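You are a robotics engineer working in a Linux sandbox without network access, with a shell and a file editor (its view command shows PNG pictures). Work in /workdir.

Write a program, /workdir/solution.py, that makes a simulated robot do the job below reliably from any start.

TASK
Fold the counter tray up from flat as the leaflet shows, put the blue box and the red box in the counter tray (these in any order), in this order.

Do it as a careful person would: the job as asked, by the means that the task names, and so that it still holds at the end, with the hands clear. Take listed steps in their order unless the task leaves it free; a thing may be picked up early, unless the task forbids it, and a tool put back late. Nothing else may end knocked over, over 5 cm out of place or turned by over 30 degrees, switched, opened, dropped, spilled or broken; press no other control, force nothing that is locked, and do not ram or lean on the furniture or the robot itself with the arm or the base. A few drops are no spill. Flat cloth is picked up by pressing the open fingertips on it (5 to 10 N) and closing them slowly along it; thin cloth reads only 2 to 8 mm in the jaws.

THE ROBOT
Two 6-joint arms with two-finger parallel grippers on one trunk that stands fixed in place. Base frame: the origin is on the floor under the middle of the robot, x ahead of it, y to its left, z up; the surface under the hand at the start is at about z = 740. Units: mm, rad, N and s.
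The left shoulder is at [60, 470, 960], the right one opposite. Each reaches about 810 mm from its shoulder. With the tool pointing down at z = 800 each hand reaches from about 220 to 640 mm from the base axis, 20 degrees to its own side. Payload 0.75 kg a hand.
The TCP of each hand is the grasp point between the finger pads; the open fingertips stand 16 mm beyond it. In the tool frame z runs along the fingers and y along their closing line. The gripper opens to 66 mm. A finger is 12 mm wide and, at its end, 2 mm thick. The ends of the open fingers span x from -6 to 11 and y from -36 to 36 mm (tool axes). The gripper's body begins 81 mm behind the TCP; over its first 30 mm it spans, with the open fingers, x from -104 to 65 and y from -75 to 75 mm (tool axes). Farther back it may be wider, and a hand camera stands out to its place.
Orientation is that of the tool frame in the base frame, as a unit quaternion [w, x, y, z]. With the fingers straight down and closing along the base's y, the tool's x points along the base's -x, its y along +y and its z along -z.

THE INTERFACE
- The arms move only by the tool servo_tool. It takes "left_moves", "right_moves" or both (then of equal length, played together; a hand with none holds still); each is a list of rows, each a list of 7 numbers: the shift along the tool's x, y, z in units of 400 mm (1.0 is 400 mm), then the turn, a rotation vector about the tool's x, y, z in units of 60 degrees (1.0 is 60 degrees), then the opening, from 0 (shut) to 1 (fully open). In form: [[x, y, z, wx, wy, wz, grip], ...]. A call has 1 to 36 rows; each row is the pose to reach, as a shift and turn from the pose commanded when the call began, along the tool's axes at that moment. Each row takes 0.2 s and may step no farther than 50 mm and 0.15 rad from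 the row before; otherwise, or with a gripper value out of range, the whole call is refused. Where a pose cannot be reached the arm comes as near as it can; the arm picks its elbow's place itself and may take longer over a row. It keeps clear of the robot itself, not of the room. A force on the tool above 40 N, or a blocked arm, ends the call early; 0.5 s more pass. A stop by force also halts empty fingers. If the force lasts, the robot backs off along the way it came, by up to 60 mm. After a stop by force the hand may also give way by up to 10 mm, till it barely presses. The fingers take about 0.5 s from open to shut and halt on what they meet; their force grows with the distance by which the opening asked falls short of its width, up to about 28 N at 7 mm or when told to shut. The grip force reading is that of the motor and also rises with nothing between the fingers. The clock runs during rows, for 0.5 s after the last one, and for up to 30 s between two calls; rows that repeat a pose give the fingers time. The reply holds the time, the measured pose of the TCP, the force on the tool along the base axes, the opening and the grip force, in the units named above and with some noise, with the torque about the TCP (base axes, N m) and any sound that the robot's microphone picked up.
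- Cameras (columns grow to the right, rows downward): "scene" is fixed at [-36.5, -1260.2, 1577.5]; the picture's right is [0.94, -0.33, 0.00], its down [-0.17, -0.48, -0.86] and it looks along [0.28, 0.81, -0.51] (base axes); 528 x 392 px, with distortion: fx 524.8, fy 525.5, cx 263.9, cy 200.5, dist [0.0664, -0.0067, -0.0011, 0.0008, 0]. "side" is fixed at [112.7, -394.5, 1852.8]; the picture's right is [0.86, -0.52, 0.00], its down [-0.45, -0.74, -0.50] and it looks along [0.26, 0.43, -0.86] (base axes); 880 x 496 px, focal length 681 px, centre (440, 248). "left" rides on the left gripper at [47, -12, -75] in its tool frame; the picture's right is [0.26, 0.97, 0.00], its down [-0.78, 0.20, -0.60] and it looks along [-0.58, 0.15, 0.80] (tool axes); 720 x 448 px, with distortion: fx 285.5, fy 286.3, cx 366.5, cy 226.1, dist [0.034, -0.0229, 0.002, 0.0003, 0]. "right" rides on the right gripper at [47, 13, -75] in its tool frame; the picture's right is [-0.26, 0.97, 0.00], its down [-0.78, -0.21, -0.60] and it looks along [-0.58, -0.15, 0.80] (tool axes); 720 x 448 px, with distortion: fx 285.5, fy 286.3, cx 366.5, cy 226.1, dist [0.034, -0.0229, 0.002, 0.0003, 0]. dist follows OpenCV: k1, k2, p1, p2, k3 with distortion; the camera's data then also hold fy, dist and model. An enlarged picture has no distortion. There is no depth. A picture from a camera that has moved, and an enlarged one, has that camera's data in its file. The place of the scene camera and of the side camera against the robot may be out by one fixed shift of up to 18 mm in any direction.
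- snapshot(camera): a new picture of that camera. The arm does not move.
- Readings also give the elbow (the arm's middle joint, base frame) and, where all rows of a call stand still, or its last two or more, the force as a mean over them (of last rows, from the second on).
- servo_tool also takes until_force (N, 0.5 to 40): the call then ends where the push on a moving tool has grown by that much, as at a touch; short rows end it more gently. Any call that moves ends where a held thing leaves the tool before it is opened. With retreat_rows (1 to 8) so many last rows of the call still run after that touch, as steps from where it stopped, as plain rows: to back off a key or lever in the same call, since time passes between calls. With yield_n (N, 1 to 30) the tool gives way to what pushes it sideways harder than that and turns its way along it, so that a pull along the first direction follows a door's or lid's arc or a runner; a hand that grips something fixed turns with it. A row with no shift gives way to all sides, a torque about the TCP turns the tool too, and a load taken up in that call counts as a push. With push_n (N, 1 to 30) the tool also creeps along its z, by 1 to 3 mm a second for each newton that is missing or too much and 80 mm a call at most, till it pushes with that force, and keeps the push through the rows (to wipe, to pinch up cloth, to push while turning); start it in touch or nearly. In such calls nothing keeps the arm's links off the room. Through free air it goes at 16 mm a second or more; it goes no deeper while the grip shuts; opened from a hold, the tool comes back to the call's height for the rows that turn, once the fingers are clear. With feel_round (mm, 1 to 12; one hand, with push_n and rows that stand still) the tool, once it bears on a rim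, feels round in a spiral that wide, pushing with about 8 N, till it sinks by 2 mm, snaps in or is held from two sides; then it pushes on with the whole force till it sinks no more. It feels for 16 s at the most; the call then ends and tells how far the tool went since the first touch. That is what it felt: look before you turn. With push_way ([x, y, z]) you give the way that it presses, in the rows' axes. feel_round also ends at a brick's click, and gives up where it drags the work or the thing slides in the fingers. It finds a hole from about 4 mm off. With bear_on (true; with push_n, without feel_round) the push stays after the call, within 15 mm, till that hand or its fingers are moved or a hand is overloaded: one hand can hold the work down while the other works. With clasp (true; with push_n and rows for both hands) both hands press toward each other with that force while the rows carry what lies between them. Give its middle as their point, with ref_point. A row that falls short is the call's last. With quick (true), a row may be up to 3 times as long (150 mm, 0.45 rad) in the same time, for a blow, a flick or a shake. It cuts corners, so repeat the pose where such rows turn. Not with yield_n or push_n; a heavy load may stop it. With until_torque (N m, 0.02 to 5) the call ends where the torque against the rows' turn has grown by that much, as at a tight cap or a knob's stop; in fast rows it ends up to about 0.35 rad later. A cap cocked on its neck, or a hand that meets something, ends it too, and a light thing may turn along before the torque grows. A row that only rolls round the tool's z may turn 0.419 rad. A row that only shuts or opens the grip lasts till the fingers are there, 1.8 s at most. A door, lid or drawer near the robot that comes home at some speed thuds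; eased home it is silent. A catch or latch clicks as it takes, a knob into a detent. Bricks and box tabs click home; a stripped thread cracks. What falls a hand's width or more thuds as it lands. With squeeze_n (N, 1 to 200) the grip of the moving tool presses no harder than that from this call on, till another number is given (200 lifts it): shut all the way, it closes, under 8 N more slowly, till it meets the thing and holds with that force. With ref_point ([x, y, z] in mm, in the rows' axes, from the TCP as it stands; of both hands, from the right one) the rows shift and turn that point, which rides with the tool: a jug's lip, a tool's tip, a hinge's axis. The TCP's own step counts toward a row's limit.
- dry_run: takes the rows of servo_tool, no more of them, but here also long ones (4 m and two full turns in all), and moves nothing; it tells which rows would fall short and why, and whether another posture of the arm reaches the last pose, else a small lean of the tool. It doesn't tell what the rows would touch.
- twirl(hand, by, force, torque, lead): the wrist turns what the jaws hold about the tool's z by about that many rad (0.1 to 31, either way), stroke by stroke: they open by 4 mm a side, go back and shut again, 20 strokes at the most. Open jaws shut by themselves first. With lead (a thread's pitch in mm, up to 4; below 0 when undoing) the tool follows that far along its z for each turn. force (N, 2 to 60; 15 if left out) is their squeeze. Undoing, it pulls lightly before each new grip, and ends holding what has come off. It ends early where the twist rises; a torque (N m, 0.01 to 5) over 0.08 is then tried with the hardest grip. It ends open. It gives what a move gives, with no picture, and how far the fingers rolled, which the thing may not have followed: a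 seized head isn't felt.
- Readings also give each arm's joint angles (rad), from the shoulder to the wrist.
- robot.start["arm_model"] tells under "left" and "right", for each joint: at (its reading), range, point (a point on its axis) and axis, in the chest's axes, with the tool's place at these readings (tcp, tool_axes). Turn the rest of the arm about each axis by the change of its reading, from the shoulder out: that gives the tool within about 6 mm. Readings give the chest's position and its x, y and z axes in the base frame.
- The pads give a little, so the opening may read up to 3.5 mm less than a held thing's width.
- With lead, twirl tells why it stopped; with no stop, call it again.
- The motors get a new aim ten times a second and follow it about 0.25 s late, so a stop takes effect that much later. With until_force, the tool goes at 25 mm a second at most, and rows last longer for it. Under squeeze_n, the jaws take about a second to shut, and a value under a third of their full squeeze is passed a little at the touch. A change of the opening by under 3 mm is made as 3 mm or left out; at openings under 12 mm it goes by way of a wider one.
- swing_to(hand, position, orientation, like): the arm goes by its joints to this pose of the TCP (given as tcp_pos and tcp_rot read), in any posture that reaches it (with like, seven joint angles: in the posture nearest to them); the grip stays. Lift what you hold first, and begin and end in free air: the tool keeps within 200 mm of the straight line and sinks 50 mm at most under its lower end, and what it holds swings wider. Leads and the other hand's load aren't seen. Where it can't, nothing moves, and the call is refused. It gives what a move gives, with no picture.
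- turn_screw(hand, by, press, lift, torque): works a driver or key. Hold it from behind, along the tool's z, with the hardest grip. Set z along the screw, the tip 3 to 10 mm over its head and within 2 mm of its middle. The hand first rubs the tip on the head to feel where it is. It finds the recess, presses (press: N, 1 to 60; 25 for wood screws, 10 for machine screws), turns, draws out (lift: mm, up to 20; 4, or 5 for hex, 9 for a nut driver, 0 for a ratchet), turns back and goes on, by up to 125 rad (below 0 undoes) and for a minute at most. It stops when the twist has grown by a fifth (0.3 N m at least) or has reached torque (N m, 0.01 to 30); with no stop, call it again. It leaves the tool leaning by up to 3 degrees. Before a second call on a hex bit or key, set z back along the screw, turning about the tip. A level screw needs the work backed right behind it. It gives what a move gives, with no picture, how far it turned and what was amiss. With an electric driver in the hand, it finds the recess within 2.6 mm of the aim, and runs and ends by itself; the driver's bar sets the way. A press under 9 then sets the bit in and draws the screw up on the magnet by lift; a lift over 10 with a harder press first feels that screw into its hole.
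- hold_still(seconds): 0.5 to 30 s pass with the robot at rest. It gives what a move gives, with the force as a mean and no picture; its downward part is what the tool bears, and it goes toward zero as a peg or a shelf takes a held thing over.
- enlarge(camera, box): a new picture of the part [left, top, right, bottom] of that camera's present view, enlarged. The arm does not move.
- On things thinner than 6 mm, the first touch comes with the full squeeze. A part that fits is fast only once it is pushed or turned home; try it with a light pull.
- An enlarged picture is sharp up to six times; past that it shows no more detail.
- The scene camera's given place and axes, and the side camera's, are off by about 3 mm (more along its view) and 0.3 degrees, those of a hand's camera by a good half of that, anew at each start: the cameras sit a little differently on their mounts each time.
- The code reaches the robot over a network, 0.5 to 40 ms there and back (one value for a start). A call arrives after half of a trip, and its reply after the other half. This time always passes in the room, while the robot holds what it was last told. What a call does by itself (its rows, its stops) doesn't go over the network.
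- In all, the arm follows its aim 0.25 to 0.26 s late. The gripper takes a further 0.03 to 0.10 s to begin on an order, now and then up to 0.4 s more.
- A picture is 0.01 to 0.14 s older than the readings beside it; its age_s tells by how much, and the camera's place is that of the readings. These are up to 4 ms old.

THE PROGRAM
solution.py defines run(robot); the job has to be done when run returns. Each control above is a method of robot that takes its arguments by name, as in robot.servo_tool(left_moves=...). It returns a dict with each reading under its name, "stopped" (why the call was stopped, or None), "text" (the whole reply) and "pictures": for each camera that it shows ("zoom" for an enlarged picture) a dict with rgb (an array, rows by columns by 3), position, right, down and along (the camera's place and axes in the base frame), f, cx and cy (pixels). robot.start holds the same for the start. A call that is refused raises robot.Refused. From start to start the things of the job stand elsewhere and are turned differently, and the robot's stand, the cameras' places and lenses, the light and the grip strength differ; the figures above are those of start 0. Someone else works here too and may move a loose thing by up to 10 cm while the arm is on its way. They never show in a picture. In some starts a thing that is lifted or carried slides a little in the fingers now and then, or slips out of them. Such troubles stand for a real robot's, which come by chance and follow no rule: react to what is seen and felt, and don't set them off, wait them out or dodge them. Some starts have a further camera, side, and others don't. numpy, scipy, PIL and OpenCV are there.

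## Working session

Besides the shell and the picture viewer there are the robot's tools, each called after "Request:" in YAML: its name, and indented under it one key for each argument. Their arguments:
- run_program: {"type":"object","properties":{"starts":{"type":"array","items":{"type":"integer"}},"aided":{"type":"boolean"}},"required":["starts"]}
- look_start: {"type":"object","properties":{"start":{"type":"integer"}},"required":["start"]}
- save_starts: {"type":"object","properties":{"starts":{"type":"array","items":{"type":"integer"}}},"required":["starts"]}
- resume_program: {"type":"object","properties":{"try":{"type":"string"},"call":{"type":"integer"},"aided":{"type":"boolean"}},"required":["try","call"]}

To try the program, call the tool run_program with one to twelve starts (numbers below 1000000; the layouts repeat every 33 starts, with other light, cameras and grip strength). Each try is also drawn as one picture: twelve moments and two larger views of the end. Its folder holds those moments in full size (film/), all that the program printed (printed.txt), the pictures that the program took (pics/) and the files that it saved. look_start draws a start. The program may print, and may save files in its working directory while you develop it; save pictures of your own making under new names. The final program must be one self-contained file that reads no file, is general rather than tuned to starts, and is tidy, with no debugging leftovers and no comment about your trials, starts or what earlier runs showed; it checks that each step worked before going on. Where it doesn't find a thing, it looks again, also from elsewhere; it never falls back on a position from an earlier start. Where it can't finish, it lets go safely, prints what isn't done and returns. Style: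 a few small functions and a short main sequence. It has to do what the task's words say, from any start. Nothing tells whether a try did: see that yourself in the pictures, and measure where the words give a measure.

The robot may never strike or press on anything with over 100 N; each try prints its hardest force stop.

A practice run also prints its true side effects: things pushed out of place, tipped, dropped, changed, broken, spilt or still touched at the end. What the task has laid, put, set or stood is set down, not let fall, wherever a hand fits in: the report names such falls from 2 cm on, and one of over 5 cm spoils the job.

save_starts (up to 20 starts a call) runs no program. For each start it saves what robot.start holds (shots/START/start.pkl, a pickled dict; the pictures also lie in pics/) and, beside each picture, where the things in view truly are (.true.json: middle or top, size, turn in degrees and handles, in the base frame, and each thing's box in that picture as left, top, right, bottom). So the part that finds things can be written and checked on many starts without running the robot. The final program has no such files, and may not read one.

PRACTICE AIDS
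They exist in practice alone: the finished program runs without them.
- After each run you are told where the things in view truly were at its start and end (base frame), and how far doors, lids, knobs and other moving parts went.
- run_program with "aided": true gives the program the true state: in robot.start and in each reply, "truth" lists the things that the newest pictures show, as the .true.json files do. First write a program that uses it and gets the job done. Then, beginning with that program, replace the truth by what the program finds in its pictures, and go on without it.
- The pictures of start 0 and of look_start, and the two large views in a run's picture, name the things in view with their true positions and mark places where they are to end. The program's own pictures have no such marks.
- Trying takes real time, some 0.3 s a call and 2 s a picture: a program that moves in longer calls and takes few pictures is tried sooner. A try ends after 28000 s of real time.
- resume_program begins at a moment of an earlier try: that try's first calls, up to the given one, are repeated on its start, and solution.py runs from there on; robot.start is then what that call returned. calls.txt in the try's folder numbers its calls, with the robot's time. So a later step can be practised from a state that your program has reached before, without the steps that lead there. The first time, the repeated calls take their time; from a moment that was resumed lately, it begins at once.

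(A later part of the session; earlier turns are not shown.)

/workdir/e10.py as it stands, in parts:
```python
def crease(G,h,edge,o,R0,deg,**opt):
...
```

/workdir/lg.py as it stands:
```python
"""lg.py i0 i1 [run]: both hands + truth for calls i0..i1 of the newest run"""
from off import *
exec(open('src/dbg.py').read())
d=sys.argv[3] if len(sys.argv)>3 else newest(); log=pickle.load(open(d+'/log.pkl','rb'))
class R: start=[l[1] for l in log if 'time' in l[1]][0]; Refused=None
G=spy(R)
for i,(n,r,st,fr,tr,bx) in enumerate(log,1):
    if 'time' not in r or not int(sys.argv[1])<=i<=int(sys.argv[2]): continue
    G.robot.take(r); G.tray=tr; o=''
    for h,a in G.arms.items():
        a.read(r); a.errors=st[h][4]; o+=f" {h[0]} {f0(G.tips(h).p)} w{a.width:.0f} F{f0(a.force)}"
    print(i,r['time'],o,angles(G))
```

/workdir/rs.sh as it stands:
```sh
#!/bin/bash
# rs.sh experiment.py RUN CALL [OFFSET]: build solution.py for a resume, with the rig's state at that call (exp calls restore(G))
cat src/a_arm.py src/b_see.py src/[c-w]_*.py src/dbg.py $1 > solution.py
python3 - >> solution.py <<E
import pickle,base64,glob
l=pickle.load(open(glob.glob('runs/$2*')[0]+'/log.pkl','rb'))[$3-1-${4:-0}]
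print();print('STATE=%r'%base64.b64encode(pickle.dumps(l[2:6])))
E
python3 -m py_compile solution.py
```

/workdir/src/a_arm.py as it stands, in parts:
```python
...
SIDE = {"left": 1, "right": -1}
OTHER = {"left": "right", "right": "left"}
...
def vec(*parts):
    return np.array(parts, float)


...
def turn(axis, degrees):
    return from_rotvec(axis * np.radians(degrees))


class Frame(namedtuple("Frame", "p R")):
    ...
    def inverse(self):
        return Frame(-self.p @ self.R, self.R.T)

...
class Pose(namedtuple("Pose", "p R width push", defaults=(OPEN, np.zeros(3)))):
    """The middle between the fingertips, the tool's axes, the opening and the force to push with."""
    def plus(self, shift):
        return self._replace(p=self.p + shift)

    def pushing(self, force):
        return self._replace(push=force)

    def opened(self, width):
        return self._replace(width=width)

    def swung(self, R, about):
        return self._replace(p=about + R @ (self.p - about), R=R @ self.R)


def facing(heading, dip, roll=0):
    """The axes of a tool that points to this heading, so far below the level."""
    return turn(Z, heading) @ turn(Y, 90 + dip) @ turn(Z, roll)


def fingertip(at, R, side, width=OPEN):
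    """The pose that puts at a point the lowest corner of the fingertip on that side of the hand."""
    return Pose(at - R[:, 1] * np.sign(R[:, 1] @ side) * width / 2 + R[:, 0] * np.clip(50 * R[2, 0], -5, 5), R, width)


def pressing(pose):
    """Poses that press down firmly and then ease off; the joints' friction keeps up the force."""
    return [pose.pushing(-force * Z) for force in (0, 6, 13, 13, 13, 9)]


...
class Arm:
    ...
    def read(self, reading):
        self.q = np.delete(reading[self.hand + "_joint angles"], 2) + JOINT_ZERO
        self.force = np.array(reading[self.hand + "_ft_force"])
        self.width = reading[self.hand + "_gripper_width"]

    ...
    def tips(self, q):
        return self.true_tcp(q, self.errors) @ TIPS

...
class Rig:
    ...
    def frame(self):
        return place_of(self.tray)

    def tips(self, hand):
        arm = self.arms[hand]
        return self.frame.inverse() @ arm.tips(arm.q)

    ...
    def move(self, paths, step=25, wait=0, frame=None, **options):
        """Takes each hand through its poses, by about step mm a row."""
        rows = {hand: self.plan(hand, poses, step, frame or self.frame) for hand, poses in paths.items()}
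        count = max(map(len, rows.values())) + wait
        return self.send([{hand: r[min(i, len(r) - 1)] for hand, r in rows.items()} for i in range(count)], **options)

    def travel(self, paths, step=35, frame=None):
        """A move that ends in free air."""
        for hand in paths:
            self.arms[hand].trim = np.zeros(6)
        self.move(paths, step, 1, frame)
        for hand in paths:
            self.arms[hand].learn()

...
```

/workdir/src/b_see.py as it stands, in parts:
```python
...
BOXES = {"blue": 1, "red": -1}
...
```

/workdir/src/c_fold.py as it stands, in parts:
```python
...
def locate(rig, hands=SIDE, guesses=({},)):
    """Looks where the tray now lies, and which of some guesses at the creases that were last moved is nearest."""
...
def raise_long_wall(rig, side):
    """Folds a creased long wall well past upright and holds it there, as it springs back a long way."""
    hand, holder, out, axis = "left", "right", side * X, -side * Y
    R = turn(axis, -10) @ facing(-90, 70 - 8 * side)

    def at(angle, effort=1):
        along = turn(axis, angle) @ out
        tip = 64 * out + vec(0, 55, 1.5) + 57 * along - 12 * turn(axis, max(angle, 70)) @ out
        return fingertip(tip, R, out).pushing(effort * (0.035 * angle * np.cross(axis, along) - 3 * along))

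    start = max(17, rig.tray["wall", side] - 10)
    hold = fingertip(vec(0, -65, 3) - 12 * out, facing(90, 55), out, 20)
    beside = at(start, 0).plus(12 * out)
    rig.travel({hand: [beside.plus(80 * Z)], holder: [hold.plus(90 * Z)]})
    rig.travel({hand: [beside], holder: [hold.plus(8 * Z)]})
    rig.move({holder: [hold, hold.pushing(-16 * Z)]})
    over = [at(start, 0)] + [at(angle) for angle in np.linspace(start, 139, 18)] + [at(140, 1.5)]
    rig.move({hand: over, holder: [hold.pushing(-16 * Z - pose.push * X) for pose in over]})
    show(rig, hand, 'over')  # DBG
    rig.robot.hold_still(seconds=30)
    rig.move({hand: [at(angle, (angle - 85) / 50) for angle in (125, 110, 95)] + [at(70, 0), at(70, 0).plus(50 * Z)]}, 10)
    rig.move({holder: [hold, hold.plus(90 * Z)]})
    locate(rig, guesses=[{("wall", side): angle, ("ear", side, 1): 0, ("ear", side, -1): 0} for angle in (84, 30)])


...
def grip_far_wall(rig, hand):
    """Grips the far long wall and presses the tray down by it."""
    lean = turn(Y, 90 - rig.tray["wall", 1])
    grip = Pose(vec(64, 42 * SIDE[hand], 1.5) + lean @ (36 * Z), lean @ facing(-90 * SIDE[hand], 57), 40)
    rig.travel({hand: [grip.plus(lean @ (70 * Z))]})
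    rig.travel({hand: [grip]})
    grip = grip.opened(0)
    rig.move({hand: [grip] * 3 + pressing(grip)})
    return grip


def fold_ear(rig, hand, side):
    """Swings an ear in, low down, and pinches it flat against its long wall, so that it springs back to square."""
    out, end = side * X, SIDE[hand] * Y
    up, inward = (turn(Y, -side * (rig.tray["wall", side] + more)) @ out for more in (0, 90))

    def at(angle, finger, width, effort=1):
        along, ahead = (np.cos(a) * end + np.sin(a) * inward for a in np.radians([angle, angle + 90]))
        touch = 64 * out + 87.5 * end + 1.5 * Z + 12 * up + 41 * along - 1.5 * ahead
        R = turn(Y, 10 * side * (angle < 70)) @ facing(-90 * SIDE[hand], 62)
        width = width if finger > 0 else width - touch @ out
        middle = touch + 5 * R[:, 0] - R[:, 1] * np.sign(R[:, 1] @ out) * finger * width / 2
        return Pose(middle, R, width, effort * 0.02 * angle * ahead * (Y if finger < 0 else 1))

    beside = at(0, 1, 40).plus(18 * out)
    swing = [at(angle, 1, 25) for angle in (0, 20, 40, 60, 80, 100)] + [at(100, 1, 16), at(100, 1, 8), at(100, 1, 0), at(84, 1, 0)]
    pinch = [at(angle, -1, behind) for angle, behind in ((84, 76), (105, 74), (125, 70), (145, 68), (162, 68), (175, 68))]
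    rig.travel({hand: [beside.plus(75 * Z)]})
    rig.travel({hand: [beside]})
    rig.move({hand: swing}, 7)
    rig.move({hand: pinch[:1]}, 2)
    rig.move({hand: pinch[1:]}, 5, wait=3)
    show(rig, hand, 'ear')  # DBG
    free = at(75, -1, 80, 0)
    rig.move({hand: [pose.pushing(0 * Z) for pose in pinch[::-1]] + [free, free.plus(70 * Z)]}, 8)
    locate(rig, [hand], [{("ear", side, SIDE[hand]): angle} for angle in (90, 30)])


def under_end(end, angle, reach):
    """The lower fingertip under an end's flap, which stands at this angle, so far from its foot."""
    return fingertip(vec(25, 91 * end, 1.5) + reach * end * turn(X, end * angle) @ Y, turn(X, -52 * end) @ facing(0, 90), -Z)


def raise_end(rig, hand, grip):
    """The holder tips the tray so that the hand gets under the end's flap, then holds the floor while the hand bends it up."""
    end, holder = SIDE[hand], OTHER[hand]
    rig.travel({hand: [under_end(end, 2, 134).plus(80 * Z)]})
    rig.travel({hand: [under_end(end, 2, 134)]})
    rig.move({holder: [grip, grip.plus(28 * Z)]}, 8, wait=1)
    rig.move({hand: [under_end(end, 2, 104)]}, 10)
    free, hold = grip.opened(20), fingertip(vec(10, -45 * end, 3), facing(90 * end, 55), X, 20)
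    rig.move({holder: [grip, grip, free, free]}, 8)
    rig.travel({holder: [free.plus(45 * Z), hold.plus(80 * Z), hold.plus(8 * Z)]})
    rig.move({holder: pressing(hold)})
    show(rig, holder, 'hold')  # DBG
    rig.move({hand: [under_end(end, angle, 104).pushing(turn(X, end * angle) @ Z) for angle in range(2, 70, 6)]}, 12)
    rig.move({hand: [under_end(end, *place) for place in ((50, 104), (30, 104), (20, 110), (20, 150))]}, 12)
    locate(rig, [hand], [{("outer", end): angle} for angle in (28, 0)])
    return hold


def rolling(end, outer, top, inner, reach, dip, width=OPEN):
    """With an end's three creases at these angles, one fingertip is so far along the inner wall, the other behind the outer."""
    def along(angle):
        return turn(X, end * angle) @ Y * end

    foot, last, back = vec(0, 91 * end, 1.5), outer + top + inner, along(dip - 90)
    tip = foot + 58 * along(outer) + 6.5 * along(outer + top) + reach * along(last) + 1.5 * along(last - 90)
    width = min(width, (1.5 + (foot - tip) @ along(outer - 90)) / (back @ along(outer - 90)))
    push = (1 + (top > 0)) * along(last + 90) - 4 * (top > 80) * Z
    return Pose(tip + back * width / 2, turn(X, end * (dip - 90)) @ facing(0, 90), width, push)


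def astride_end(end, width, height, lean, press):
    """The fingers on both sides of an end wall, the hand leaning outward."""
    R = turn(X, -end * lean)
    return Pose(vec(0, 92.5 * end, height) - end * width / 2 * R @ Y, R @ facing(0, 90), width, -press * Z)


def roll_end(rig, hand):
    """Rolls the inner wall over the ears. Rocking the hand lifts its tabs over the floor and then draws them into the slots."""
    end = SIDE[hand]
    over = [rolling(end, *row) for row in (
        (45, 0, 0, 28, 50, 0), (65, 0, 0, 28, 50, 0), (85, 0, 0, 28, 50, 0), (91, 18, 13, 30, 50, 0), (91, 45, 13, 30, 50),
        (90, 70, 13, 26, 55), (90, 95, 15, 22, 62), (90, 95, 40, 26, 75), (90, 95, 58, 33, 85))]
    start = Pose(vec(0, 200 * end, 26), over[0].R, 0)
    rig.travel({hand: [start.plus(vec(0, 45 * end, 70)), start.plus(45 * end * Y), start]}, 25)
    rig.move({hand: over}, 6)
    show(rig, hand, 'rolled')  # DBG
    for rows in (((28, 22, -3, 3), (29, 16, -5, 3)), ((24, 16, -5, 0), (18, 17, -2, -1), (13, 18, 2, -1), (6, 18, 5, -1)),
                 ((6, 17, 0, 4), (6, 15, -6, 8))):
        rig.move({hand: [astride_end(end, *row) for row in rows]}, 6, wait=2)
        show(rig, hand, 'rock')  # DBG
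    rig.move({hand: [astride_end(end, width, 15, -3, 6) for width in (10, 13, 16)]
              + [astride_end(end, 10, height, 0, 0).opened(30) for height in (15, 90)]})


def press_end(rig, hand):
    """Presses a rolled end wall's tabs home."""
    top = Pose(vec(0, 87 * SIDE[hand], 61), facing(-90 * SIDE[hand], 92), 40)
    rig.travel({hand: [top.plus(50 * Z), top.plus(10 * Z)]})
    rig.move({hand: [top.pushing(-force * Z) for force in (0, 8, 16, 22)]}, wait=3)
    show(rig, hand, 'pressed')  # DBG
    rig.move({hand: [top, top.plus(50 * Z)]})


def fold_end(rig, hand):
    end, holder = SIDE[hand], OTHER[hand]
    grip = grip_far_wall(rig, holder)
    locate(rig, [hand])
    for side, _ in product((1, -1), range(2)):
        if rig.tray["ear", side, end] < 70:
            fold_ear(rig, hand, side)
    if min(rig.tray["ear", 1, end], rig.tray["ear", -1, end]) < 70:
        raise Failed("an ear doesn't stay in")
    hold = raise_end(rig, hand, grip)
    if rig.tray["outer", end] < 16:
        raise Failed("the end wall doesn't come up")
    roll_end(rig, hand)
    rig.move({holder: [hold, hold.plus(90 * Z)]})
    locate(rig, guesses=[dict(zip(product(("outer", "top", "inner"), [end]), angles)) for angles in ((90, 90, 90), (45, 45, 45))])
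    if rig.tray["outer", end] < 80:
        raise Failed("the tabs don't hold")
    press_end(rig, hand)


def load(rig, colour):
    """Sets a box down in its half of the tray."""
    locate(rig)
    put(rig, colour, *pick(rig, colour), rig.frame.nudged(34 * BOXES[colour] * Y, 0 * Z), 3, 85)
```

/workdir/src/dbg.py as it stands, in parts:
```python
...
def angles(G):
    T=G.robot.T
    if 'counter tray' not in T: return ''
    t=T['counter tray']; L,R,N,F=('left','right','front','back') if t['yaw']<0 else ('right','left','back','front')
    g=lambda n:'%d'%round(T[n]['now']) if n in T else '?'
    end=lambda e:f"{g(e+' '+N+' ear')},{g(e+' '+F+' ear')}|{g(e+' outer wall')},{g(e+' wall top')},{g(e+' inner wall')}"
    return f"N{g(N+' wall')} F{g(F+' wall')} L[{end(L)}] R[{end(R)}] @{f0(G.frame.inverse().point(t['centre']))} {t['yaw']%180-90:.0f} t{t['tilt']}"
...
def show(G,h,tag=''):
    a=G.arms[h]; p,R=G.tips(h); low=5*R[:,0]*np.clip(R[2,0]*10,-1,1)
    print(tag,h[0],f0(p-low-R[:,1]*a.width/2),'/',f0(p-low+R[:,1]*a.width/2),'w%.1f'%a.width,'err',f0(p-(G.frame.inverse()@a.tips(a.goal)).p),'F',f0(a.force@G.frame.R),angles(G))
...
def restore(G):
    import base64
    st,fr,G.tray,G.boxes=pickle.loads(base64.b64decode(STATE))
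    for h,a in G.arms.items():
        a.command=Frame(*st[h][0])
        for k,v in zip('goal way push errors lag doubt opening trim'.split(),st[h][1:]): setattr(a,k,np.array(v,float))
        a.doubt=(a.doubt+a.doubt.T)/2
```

```bash
cd /workdir && python3 lg.py 122 129; cat e15.py | head -60; ls runs/043_start31/film | tail -5
```

```text
122 284.6  l 25,110,122 w64 F-2,2,-5 r 1,-41,8 w20 F-8,-8,17 N82 F80 L[99,92|62,8,7] R[-1,-1|1,0,0] @-5,0,1 0 t0
123 287.7  l 24,211,77 w64 F7,-2,-5 r 0,-41,7 w20 F-7,-8,17 N82 F80 L[99,92|27,1,1] R[-1,-1|1,0,0] @-5,0,1 0 t0
124 291.2  l 0,169,201 w64 F0,1,-5 r 1,-40,7 w20 F-6,-7,17 N82 F80 L[99,92|27,1,1] R[-1,-1|1,0,0] @-5,0,1 0 t0
126 297.1  l -1,199,26 w0 F-5,4,4 r -1,-38,7 w20 F-5,-6,17 N82 F80 L[99,92|27,1,1] R[-1,-1|1,0,0] @-6,2,1 0 t0
127 304.8  l 2,70,71 w40 F-8,7,17 r 0,-38,7 w20 F-3,-4,15 N78 F77 L[142,139|98,36,12] R[-1,-1|1,0,0] @-6,2,1 0 t0
128 311.1  l 3,64,59 w25 F-12,5,27 r 0,-38,7 w20 F-3,-4,16 N65 F65 L[148,148|107,59,11] R[-1,-1|1,0,0] @-6,2,1 0 t0
129 313.3  l 3,59,56 w30 F2,-2,3 r 1,-37,7 w20 F2,1,2 N61 F61 L[150,149|110,66,9] R[-1,-1|1,0,0] @-5,2,1 0 t0
def exp(G):
    setcal(G,CAL31); locate(G)
    G.travel({h:[Pose(vec(-20,s*230,200),facing(-s*45,90))] for h,s in SIDE.items()})
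    slide(G,on_table(*PLACE),SIDE); locate(G); print(G.frame.p)
    for o in(X,-X):
        for k in range(3):
            ok=crease(G,'left',121.3*o+70*Y,o,facing(-90,82+5*o[0]),38-2*o[0]); locate(G)
            if ok: break
        else: return
    home(G,['left'])
    for o in(X,-X):
        raise_long_wall(G,'left',o,[25]); locate(G)
    for h in SIDE:
        home(G); locate(G)
        g=hold_far_wall(G,OTHER[h]); locate(G)
        for o in(X,-X): fold_ear(G,h,o); locate(G)
        G.travel({h:[Pose(vec(0,200*SIDE[h],130),facing(-60*SIDE[h],70))]})
        roll_end(G,h,g)
    home(G); pic(G)
07_143s.png
08_205s.png
09_242s.png
10_271s.png
11_313s.png
```

View /workdir/runs/043_start31/film.png

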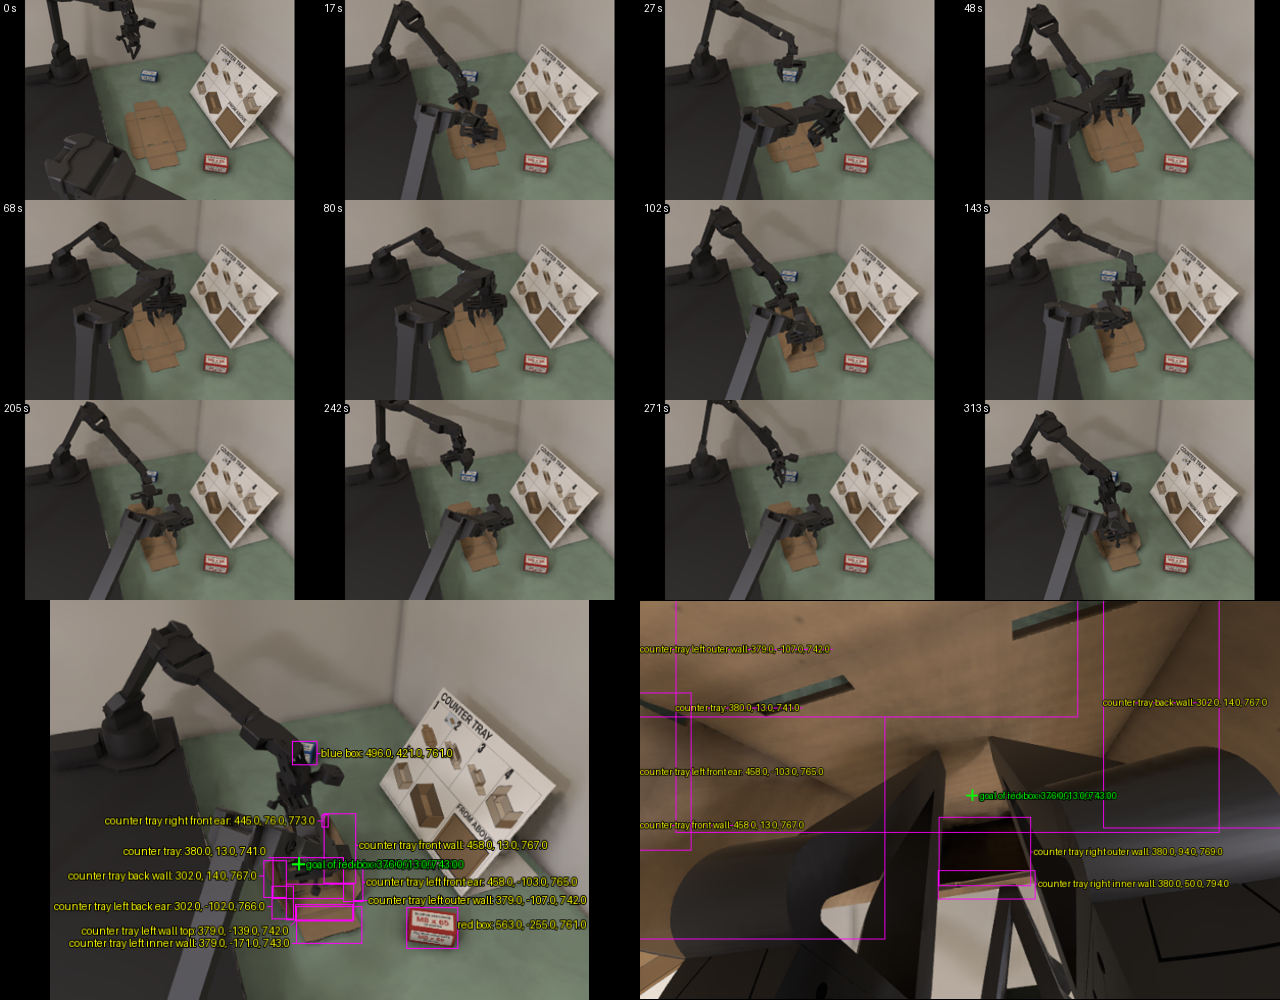

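```bash
cd /workdir
cp src/c_fold.py c_fold_v2.py
python3 - <<'E'
s=open('src/c_fold.py').read()
a=s.index('def raise_end'); b=s.index('def astride_end')
s=s[:a]+'''def raise_end(rig, hand, grip):
    """The holder lifts the tray so that the hand gets under the end's flap; the hand then breaks its top crease."""
    end, holder = SIDE[hand], OTHER[hand]

    def around(outer, dip, width):
        return fingertip(vec(0, 91 * end, 3) + 50 * end * turn(X, end * outer) @ Y, turn(X, end * (dip - 90)) @ facing(0, 90), -end * Y, width)

    rig.travel({hand: [under_end(end, 2, 134).plus(80 * Z)]})
    rig.travel({hand: [under_end(end, 2, 134)]})
    rig.move({holder: [grip, grip.plus(28 * Z)]}, 8, wait=1)
    rig.move({hand: [under_end(end, 2, 104)]}, 10)
    grip = grip.swung(turn(Y, rig.tray["wall", 1] - 94), vec(64, 0, 1.5))
    rig.move({holder: pressing(grip)}, 8)
    show(rig, holder, 'hold')  # DBG
    rig.move({hand: [under_end(end, angle, reach) for angle, reach in ((12, 104), (25, 100), (35, 85))]}, 10)
    show(rig, hand, 'up')  # DBG
    rig.move({hand: [around(*row) for row in ((70, 40, 34), (45, 60, 26), (25, 85, 24), (8, 112, 18))]}, 10, wait=2)
    show(rig, hand, 'broken')  # DBG
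    rig.move({hand: [around(15, 90, 40), around(15, 90, 50).plus(80 * Z)]}, 15)
    locate(rig, [hand], [{("outer", end): outer, ("top", end): top} for outer, top in ((15, 40), (0, 0))])
    return grip


def rolling(end, outer, top, inner, reach, dip, gap, press):
    """With an end's three creases at these angles, one fingertip is so far along the inner wall, the other behind the outer."""
    def along(angle):
        return turn(X, end * angle) @ Y * end

    foot, last, back = vec(0, 91 * end, 1.5), outer + top + inner, along(dip - 90)
    tip = foot + 58 * along(outer) + 6.5 * along(outer + top) + reach * along(last) + 1.5 * along(last - 90)
    width = (1.5 + gap + (foot - tip) @ along(outer - 90)) / (back @ along(outer - 90))
    return Pose(tip + back * width / 2, turn(X, end * (dip - 90)) @ facing(0, 90), width, 1.5 * along(last + 90) - press * Z)


'''+s[b:]
a=s.index('    over = [rolling('); b=s.index('    for rows in (((28')
s=s[:a]+'''    over = [rolling(end, *row) for row in (
        (15, 45, 0, 30, 50, 8, 0), (40, 65, 5, 30, 50, 8, 0), (62, 80, 8, 30, 50, 8, 0), (78, 85, 10, 28, 50, 4, 1),
        (88, 90, 12, 25, 55, 0, 2), (89, 95, 15, 24, 62, 0, 4), (90, 95, 40, 26, 75, 0, 4), (90, 95, 58, 33, 85, 0, 4))]
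    start = over[0].pushing(0 * Z).plus(40 * end * Y)
    rig.travel({hand: [start.plus(70 * Z), start]}, 25)
    for pose in over:
        rig.move({hand: [pose]}, 6)
        show(rig, hand, 'roll')  # DBG
'''+s[b:]
s=s.replace('''    hold = raise_end(rig, hand, grip)
    if rig.tray["outer", end] < 16:''','''    grip = raise_end(rig, hand, grip).opened(20)
    if rig.tray["outer", end] + rig.tray["top", end] < 35:''').replace("rig.move({holder: [hold, hold.plus(90 * Z)]})\n    locate(rig, guesses=[dict(zip","rig.move({holder: [grip, grip, grip.plus(70 * Z)]})\n    locate(rig, guesses=[dict(zip")
s=s.replace("vec(64, 42 * SIDE[hand], 1.5)","vec(64, 36 * SIDE[hand], 1.5)").replace("(162, 68), (175, 68))","(158, 68), (168, 68))")
open('src/c_fold.py','w').write(s)
E
cat > e19.py <<'E'
def exp(G):
    restore(G); G.tray['ear',-1,1]=92
    a=G.arms['right']; grip=Pose(*G.frame.inverse()@a.tips(a.goal),0)
    grip=raise_end(G,'left',grip).opened(20); roll_end(G,'left')
    G.move({'right': [grip, grip, grip.plus(70 * Z)]})
    locate(G, guesses=[dict(zip(product(("outer", "top", "inner"), [1]), angles)) for angles in ((90, 90, 90), (45, 45, 45))])
    print(angles(G))
    if G.tray['outer',1]<80: return
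    press_end(G,'left'); fold_end(G,'right')
    for c in BOXES: load(G,c)
E
./rs.sh e19.py 043 106
```

```text
(no output)
```

Request:
resume_program:
  try: "runs/043_start31"
  call: 106
  aided: true

```text
start 31: the program ran to its end; ended at 295 s after 21 calls; force stops 1, the hardest at 40 N; side effects: tray front is still touched; tray right side is still touched; tray right inner is still touched; picture: runs/044_start31/film.png
truly, at the start (base frame, mm): counter tray middle [393.0, 17.0, 741.0], turned 85.0 degrees; blue box middle [496.0, 421.0, 761.0], turned 148.0 degrees; counter tray inside top [389.0, 17.0, 743.0], turned 85.0 degrees; red box middle [563.0, -255.0, 761.0], turned -28.0 degrees; long anchor bolt middle [357.0, -570.0, 798.0], turned -90.0 degrees; long anchor bolt middle [301.0, -570.0, 798.0], turned -90.0 degrees; long anchor bolt middle [413.0, -570.0, 798.0], turned -90.0 degrees; long anchor bolt middle [469.0, -570.0, 798.0], turned -90.0 degrees; long slit sleeve middle [357.0, -510.0, 786.0], turned -115.0 degrees; long slit sleeve middle [301.0, -510.0, 786.0], turned -80.0 degrees; drilled bolt holder middle [385.0, -540.0, 757.0], turned -90.0 degrees; long slit sleeve middle [413.0, -510.0, 786.0], turned -55.0 degrees; long slit sleeve middle [469.0, -510.0, 786.0], turned -90.0 degrees; counter tray right inner wall middle [409.0, 200.0, 741.0], turned to 0.0 degrees (shut 90.0, open 0.0); counter tray right wall top middle [407.0, 169.0, 741.0], turned to 0.0 degrees (shut 90.0, open 0.0); counter tray right back ear middle [312.0, 140.0, 741.0], turned to 0.0 degrees (shut 90.0, open 0.0)
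truly, at the end (base frame, mm): counter tray middle [378.0, 8.0, 741.0], turned 90.0 degrees; blue box middle [496.0, 421.0, 761.0], turned 148.0 degrees; counter tray inside top [374.0, 8.0, 743.0], turned 90.0 degrees; red box middle [563.0, -255.0, 761.0], turned -28.0 degrees; counter tray right wall top middle [379.0, 96.0, 800.0], turned to 89.7 degrees (shut 90.0, open 0.0); counter tray right inner wall middle [378.0, 64.0, 794.0], turned to 11.3 degrees (shut 90.0, open 0.0); counter tray right outer wall middle [379.0, 99.0, 771.0], turned to 89.9 degrees (shut 90.0, open 0.0); counter tray right front ear middle [413.0, 94.0, 769.0], turned to 92.2 degrees (shut 90.0, open 0.0); counter tray front wall middle [441.0, 8.0, 771.0], turned to 91.3 degrees (shut 90.0, open 0.0); counter tray right back ear middle [338.0, 79.0, 769.0], turned to 127.3 degrees (shut 90.0, open 0.0); counter tray left front ear middle [441.0, -108.0, 769.0], turned to -1.2 degrees (shut 90.0, open 0.0); counter tray left outer wall middle [377.0, -112.0, 742.0], turned to 0.3 degrees (shut 90.0, open 0.0); counter tray back wall middle [315.0, 9.0, 771.0], turned to 91.3 degrees (shut 90.0, open 0.0); counter tray left wall top middle [377.0, -144.0, 742.0], turned to 0.0 degrees (shut 90.0, open 0.0); counter tray left back ear middle [314.0, -107.0, 769.0], turned to -0.6 degrees (shut 90.0, open 0.0); counter tray left inner wall middle [377.0, -176.0, 742.0], turned to -0.0 degrees (shut 90.0, open 0.0)
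truly, parts that move: counter tray right inner wall turns from 90 (shut) to 0 (open) degrees: 0 at the start, 0 to 13.8 on the way, 11.3 at the end; counter tray right wall top turns from 90 (shut) to 0 (open) degrees: 0 at the start, 0 to 91.2 on the way, 89.7 at the end; counter tray right back ear turns from 90 (shut) to 0 (open) degrees: 0 at the start, -11.9 to 172 on the way, 127.3 at the end; counter tray left inner wall turns from 90 (shut) to 0 (open) degrees: 0 at the start, 0 to 0 on the way, -0 at the end; counter tray left wall top turns from 90 (shut) to 0 (open) degrees: 0 at the start, 0 to 0 on the way, 0 at the end; counter tray left back ear turns from 90 (shut) to 0 (open) degrees: 0 at the start, -11.9 to 0 on the way, -0.6 at the end; counter tray right outer wall turns from 90 (shut) to 0 (open) degrees: 0 at the start, 0 to 89.9 on the way, 89.9 at the end; counter tray left outer wall turns from 90 (shut) to 0 (open) degrees: 0 at the start, 0 to 0.4 on the way, 0.3 at the end
hold r 63,-47,34 / 61,-47,34 w2.0 err 0,0,-1 F 5,3,2 N81 F92 L[94,92|6,3,2] R[-1,-1|0,0,0] @-6,0,2 0 t0
up l 25,122,97 / 25,162,47 w64.0 err -1,2,-4 F -1,3,-6 N81 F92 L[94,92|30,7,6] R[-1,-1|0,0,0] @-7,-1,1 0 t0
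broken l 1,142,12 / 1,157,18 w16.8 err 1,1,2 F -8,11,5 N81 F92 L[94,92|10,75,12] R[-1,-1|0,0,0] @-8,-2,1 0 t0
#11 m0.006  7.2 0.1 0.3
roll l -1,165,48 / -1,197,21 w40.8 err -1,-2,1 F -5,5,4 N81 F92 L[94,92|18,46,3] R[-1,-1|0,0,0] @-7,0,1 0 t0
roll l -1,126,72 / -1,159,44 w43.6 err -1,1,-2 F -1,3,-4 N81 F92 L[94,92|36,69,7] R[-1,-1|0,0,0] @-8,0,1 0 t0
roll l -1,90,72 / -1,126,42 w46.8 err -1,2,-1 F -7,6,4 N81 F92 L[94,92|57,83,9] R[-1,-1|0,0,0] @-8,0,1 0 t0
roll l -1,70,64 / -1,106,34 w46.8 err -1,2,-1 F -5,6,6 N81 F92 L[98,92|72,91,9] R[-1,-1|0,0,0] @-8,0,1 0 t0
roll l 0,62,60 / 1,96,36 w41.2 err 1,1,2 F -9,11,14 N84 F92 L[114,92|81,90,11] R[-1,-1|0,0,0] @-7,0,1 0 t0
roll l 0,58,58 / 0,94,39 w40.0 err 0,-2,4 F -6,6,10 N88 F91 L[122,92|85,90,11] R[-1,-1|0,0,0] @-7,-1,1 0 t0
roll l 1,59,56 / 1,91,47 w33.2 err 2,-4,14 F -12,12,20 N91 F91 L[128,92|89,90,12] R[-1,-1|0,0,0] @-7,-1,1 0 t0
roll l 2,58,56 / 2,89,52 w32.0 err 3,-7,25 F -17,18,28 N91 F91 L[128,92|89,90,12] R[-1,-1|0,0,0] @-6,-1,1 0 t0
   >> stops so far: 1, the hardest at 40 N
   >> stopped in row 3 (left hand): the force on the tool passed its limit at 40 N (the readings are from after the stop); the commanded pose is now the measured one
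FAILED stopped in row 3 (left hand): the force on the tool passed its limit at 40 N (the readings are from
```

```bash
cd /workdir
python3 - <<'E'
s=open('src/c_fold.py').read()
a=s.index('        (15, 45, 0, 30'); b=s.index('    start = over[0]')
s=s[:a]+'''        (15, 40, 0, 27, 42, 4, 0), (40, 48, 3, 27, 42, 8, 0), (62, 48, 3, 27, 42, 8, 0), (78, 50, 4, 27, 42, 6, 0), (87, 55, 5, 27, 44, 2, 0),
        (88, 72, 8, 27, 50, 0, 1), (89, 92, 12, 27, 60, 0, 3), (90, 95, 40, 28, 75, 0, 4), (90, 95, 58, 33, 85, 0, 4))]
'''+s[b:]
open('src/c_fold.py','w').write(s)
E
cat > e19.py <<'E'
def exp(G):
    restore(G)
    a=G.arms['right']; grip=Pose(*G.frame.inverse()@a.tips(a.goal),20)
    roll_end(G,'left')
    G.move({'right': [grip, grip, grip.plus(70 * Z)]})
    locate(G, guesses=[dict(zip(product(("outer", "top", "inner"), [1]), angles)) for angles in ((90, 90, 90), (45, 45, 45))])
    print(angles(G))
    if G.tray['outer',1]<80: return
    press_end(G,'left'); fold_end(G,'right')
    for c in BOXES: load(G,c)
E
./rs.sh e19.py 044 117 106; sed -n 115,118p runs/044_start31/calls.txt
```

```text
115 268.6 s servo_tool
116 271.7 s servo_tool
117 271.7 s snapshot
118 277.1 s servo_tool
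```

Request:
resume_program:
  try: "runs/044_start31"
  call: 117
  aided: true

```text
start 31: the program ran to its end; ended at 287 s after 7 calls; force stops 1, the hardest at 41 N; side effects: tray front is still touched; tray right inner is still touched; picture: runs/045_start31/film.png
truly, at the start (base frame, mm): counter tray middle [393.0, 17.0, 741.0], turned 85.0 degrees; blue box middle [496.0, 421.0, 761.0], turned 148.0 degrees; counter tray inside top [389.0, 17.0, 743.0], turned 85.0 degrees; red box middle [563.0, -255.0, 761.0], turned -28.0 degrees; long anchor bolt middle [357.0, -570.0, 798.0], turned -90.0 degrees; long anchor bolt middle [301.0, -570.0, 798.0], turned -90.0 degrees; long anchor bolt middle [413.0, -570.0, 798.0], turned -90.0 degrees; long anchor bolt middle [469.0, -570.0, 798.0], turned -90.0 degrees; long slit sleeve middle [357.0, -510.0, 786.0], turned -115.0 degrees; long slit sleeve middle [301.0, -510.0, 786.0], turned -80.0 degrees; drilled bolt holder middle [385.0, -540.0, 757.0], turned -90.0 degrees; long slit sleeve middle [413.0, -510.0, 786.0], turned -55.0 degrees; long slit sleeve middle [469.0, -510.0, 786.0], turned -90.0 degrees; counter tray right inner wall middle [409.0, 200.0, 741.0], turned to 0.0 degrees (shut 90.0, open 0.0); counter tray right wall top middle [407.0, 169.0, 741.0], turned to 0.0 degrees (shut 90.0, open 0.0); counter tray right back ear middle [312.0, 140.0, 741.0], turned to 0.0 degrees (shut 90.0, open 0.0)
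truly, at the end (base frame, mm): counter tray middle [379.0, 8.0, 741.0], turned 90.0 degrees; blue box middle [496.0, 421.0, 761.0], turned 148.0 degrees; counter tray inside top [375.0, 8.0, 743.0], turned 90.0 degrees; red box middle [563.0, -255.0, 761.0], turned -28.0 degrees; counter tray right wall top middle [379.0, 108.0, 798.0], turned to 99.2 degrees (shut 90.0, open 0.0); counter tray right inner wall middle [379.0, 76.0, 801.0], turned to -0.4 degrees (shut 90.0, open 0.0); counter tray front wall middle [442.0, 8.0, 771.0], turned to 91.9 degrees (shut 90.0, open 0.0); counter tray right outer wall middle [379.0, 105.0, 770.0], turned to 76.7 degrees (shut 90.0, open 0.0); counter tray right front ear middle [413.0, 94.0, 768.0], turned to 92.8 degrees (shut 90.0, open 0.0); counter tray left front ear middle [442.0, -108.0, 769.0], turned to -1.2 degrees (shut 90.0, open 0.0); counter tray right back ear middle [339.0, 86.0, 772.0], turned to 108.0 degrees (shut 90.0, open 0.0); counter tray left outer wall middle [379.0, -112.0, 742.0], turned to 0.4 degrees (shut 90.0, open 0.0); counter tray back wall middle [311.0, 8.0, 770.0], turned to 83.5 degrees (shut 90.0, open 0.0); counter tray left wall top middle [379.0, -145.0, 742.0], turned to 0.0 degrees (shut 90.0, open 0.0); counter tray left back ear middle [311.0, -108.0, 769.0], turned to -0.6 degrees (shut 90.0, open 0.0); counter tray left inner wall middle [379.0, -177.0, 742.0], turned to -0.0 degrees (shut 90.0, open 0.0)
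truly, parts that move: counter tray right inner wall turns from 90 (shut) to 0 (open) degrees: 0 at the start, -1.2 to 13.8 on the way, -0.4 at the end; counter tray right wall top turns from 90 (shut) to 0 (open) degrees: 0 at the start, 0 to 100.7 on the way, 99.2 at the end; counter tray right back ear turns from 90 (shut) to 0 (open) degrees: 0 at the start, 0 to 113 on the way, 108 at the end; counter tray front wall turns from 90 (shut) to 0 (open) degrees: 80.9 at the start, 69.8 to 92.1 on the way, 91.9 at the end; counter tray left front ear turns from 90 (shut) to 0 (open) degrees: -1.2 at the start, -1.2 to -1.2 on the way, -1.2 at the end; counter tray left outer wall turns from 90 (shut) to 0 (open) degrees: 0 at the start, 0 to 0.4 on the way, 0.4 at the end; counter tray left wall top turns from 90 (shut) to 0 (open) degrees: 0 at the start, 0 to 0 on the way, 0 at the end; counter tray right front ear turns from 90 (shut) to 0 (open) degrees: 92.3 at the start, 92.2 to 92.8 on the way, 92.8 at the end
roll l 0,166,44 / 0,185,22 w28.8 err 0,-2,1 F -6,4,5 N81 F92 L[94,92|17,42,2] R[-1,-1|0,0,0] @-8,-2,1 0 t0
roll l 1,137,70 / 1,160,44 w34.8 err 0,1,-2 F -2,2,-6 N81 F92 L[94,92|35,56,4] R[-1,-1|0,0,0] @-9,-2,1 0 t0
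roll l -1,107,82 / -1,132,54 w37.6 err -1,0,-2 F -1,3,-5 N81 F92 L[94,92|44,72,8] R[-1,-1|0,0,0] @-9,-2,1 0 t0
roll l 1,82,90 / 1,109,60 w40.0 err 1,-1,6 F -8,10,12 N81 F92 L[94,92|62,78,3] R[-1,-1|0,0,0] @-8,-3,1 0 t0
roll l 1,64,91 / 1,93,60 w42.0 err 2,-3,12 F -10,11,17 N83 F92 L[113,92|76,101,-1] R[-1,-1|0,0,0] @-8,-3,1 0 t0
   >> stops so far: 1, the hardest at 41 N
   >> stopped in row 7 (left hand): the force on the tool passed its limit at 41 N (the readings are from after the stop); the commanded pose is now the measured one
FAILED stopped in row 7 (left hand): the force on the tool passed its limit at 41 N (the readings are from
```

```bash
cd /workdir
python3 - <<'E'
s=open('src/c_fold.py').read()
a=s.index('def rolling('); b=s.index('def press_end')
s=s[:a]+'''def astride_end(end, y, z, dip, width, press):
    """The outer fingertip at this place behind an end wall, the other one over or inside the wall."""
    R = turn(X, end * (dip - 90))
    return Pose(vec(0, y * end, z) - end * width / 2 * R @ Y, R @ facing(0, 90), width, -press * Z - end * Y)


RAISE = [(213, 22, 36, 30, 0), (168, 27, 36, 45, 0), (123, 32, 36, 48, 0), (108, 41, 36, 50, 0), (95, 44, 36, 50, 0)]
ROLL = [(93.5, 43, 55, 46, 1), (92.5, 37, 62, 36, 3), (92.5, 34, 75, 29, 5), (92.5, 28, 85, 25, 5)]
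TUCK = [[(22, 93, 28, 3), (16, 95, 29, 3)], [(16, 95, 24, 0), (17, 92, 18, -1), (18, 88, 13, -1), (18, 85, 6, -1)],
        [(17, 90, 6, 4), (15, 96, 6, 8)]]
LEAVE = [(92.5, 15, 93, 10, 6), (92.5, 15, 93, 13, 6), (92.5, 15, 93, 16, 6), (102, 15, 90, 30, 0), (102, 90, 90, 30, 0)]


def roll_end(rig, hand):
    """Rolls the inner wall over the ears. Rocking the hand lifts its tabs over the floor and then draws them into the slots."""
    end = SIDE[hand]
    start = astride_end(end, *RAISE[0]).pushing(0 * Z)
    rig.travel({hand: [start.plus(80 * Z), start]}, 25)
    for row in RAISE + ROLL:
        rig.move({hand: [astride_end(end, *row)]}, 8)
        show(rig, hand, 'roll')  # DBG
    for rows in TUCK:
        rig.move({hand: [astride_end(end, 92.5, *row) for row in rows]}, 6, wait=2)
        show(rig, hand, 'rock')  # DBG
    rig.move({hand: [astride_end(end, *row) for row in LEAVE]})


'''+s[b:]
s=s.replace("(25, 85, 24), (8, 112, 18))]","(25, 85, 24), (8, 108, 20), (4, 118, 16))]")
open('src/c_fold.py','w').write(s)
E
./rs.sh e19.py 044 117 106
```

```text
(no output)
```

Request:
resume_program:
  try: "runs/044_start31"
  call: 117
  aided: true

```text
start 31: the program ran to its end; ended at 309 s after 19 calls; force stops 0; side effects: none; picture: runs/046_start31/film.png
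truly, at the start (base frame, mm): counter tray middle [393.0, 17.0, 741.0], turned 85.0 degrees; blue box middle [496.0, 421.0, 761.0], turned 148.0 degrees; counter tray inside top [389.0, 17.0, 743.0], turned 85.0 degrees; red box middle [563.0, -255.0, 761.0], turned -28.0 degrees; long anchor bolt middle [357.0, -570.0, 798.0], turned -90.0 degrees; long anchor bolt middle [301.0, -570.0, 798.0], turned -90.0 degrees; long anchor bolt middle [413.0, -570.0, 798.0], turned -90.0 degrees; long anchor bolt middle [469.0, -570.0, 798.0], turned -90.0 degrees; long slit sleeve middle [357.0, -510.0, 786.0], turned -115.0 degrees; long slit sleeve middle [301.0, -510.0, 786.0], turned -80.0 degrees; drilled bolt holder middle [385.0, -540.0, 757.0], turned -90.0 degrees; long slit sleeve middle [413.0, -510.0, 786.0], turned -55.0 degrees; long slit sleeve middle [469.0, -510.0, 786.0], turned -90.0 degrees; counter tray right inner wall middle [409.0, 200.0, 741.0], turned to 0.0 degrees (shut 90.0, open 0.0); counter tray right wall top middle [407.0, 169.0, 741.0], turned to 0.0 degrees (shut 90.0, open 0.0); counter tray right back ear middle [312.0, 140.0, 741.0], turned to 0.0 degrees (shut 90.0, open 0.0)
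truly, at the end (base frame, mm): counter tray middle [374.0, 13.0, 741.0], turned 90.0 degrees; blue box middle [496.0, 421.0, 761.0], turned 148.0 degrees; counter tray inside top [370.0, 13.0, 743.0], turned 90.0 degrees; red box middle [563.0, -255.0, 761.0], turned -28.0 degrees; counter tray right inner wall middle [374.0, 114.0, 806.0], turned to 62.6 degrees (shut 90.0, open 0.0); counter tray right wall top middle [374.0, 140.0, 790.0], turned to 41.1 degrees (shut 90.0, open 0.0); counter tray right outer wall middle [374.0, 122.0, 764.0], turned to 51.1 degrees (shut 90.0, open 0.0); counter tray right front ear middle [414.0, 101.0, 773.0], turned to 89.6 degrees (shut 90.0, open 0.0); counter tray right back ear middle [335.0, 101.0, 772.0], turned to 88.4 degrees (shut 90.0, open 0.0); counter tray left front ear middle [443.0, -103.0, 769.0], turned to -1.2 degrees (shut 90.0, open 0.0); counter tray left back ear middle [307.0, -103.0, 769.0], turned to -0.6 degrees (shut 90.0, open 0.0); counter tray left inner wall middle [374.0, -171.0, 742.0], turned to -0.0 degrees (shut 90.0, open 0.0); counter tray left wall top middle [374.0, -139.0, 742.0], turned to 0.0 degrees (shut 90.0, open 0.0); counter tray left outer wall middle [374.0, -107.0, 742.0], turned to 0.6 degrees (shut 90.0, open 0.0); counter tray front wall middle [443.0, 13.0, 770.0], turned to 81.0 degrees (shut 90.0, open 0.0); counter tray back wall middle [307.0, 13.0, 770.0], turned to 83.4 degrees (shut 90.0, open 0.0)
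truly, parts that move: counter tray right inner wall turns from 90 (shut) to 0 (open) degrees: 0 at the start, 0 to 111.5 on the way, 62.6 at the end; counter tray right wall top turns from 90 (shut) to 0 (open) degrees: 0 at the start, 0 to 75.3 on the way, 41.1 at the end; counter tray right back ear turns from 90 (shut) to 0 (open) degrees: 0 at the start, 0 to 94.6 on the way, 88.4 at the end; counter tray front wall turns from 90 (shut) to 0 (open) degrees: 92.1 at the start, 81 to 92.1 on the way, 81 at the end; counter tray left front ear turns from 90 (shut) to 0 (open) degrees: -1.2 at the start, -1.2 to -1.2 on the way, -1.2 at the end; counter tray left outer wall turns from 90 (shut) to 0 (open) degrees: 0.4 at the start, 0.3 to 0.8 on the way, 0.6 at the end; counter tray left wall top turns from 90 (shut) to 0 (open) degrees: 0 at the start, 0 to 0 on the way, 0 at the end; counter tray right front ear turns from 90 (shut) to 0 (open) degrees: 92.3 at the start, 89.6 to 92.3 on the way, 89.6 at the end
roll l 2,195,45 / 2,213,21 w30.0 err 2,0,-1 F -4,2,3 N81 F92 L[94,92|14,36,1] R[-1,-1|0,0,0] @-8,-2,1 0 t0
roll l -1,141,61 / -1,168,24 w45.6 err -1,0,-3 F -1,4,-5 N81 F92 L[94,92|32,55,4] R[-1,-1|0,0,0] @-8,-2,1 0 t0
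roll l 0,93,73 / 0,121,33 w48.8 err 0,-2,2 F -6,5,6 N81 F92 L[94,92|60,75,8] R[-1,-1|0,0,0] @-9,-2,1 0 t0
roll l 1,79,81 / 1,108,41 w48.8 err 1,0,0 F -1,3,-5 N81 F92 L[94,92|74,61,5] R[-1,-1|0,0,0] @-9,-2,1 0 t0
roll l 0,67,85 / 0,95,45 w48.8 err 0,1,1 F -5,7,5 N81 F92 L[94,92|83,54,4] R[-1,-1|0,0,0] @-9,-2,1 0 t0
roll l 0,54,72 / 0,92,45 w46.0 err 0,-1,2 F -3,4,0 N81 F92 L[94,92|89,69,6] R[-1,-1|0,0,0] @-9,-2,1 0 t0
roll l 0,57,61 / 1,90,44 w37.2 err 1,-3,7 F -8,9,12 N81 F92 L[95,92|89,74,20] R[-1,-1|0,0,0] @-9,-2,1 0 t0
   >> stopped in row 7 (left hand): the held thing left the tool; the commanded pose is now the measured one
roll l 0,62,46 / 0,91,38 w29.6 err 1,-2,4 F -7,6,4 N82 F92 L[90,92|88,71,61] R[-1,-1|0,0,0] @-8,-3,2 0 t0
roll l 1,65,36 / 1,90,34 w24.8 err 1,-3,6 F -7,8,6 N82 F91 L[89,92|88,74,76] R[-1,-1|0,0,0] @-8,-3,2 0 t0
rock l 2,61,19 / 2,90,21 w28.8 err 2,-3,6 F -7,10,4 N83 F91 L[89,92|88,73,84] R[-1,-1|0,0,0] @-8,-3,2 0 t0
rock l 0,82,22 / 0,91,21 w9.2 err 1,-3,3 F 7,-9,-5 N83 F92 L[90,90|90,68,112] R[-1,-1|0,0,0] @-10,0,3 0 t1
rock l 1,83,19 / 1,92,20 w9.2 err 2,-2,5 F -7,10,11 N83 F92 L[90,90|90,68,112] R[-1,-1|1,0,0] @-9,-1,2 0 t0
#19 m0.003  7.9 0.0 -0.2 wa++2 to++17 in+-7
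N83 F81 L[88,90|51,41,63] R[-1,-1|1,0,0] @-8,0,1 0 t0
```

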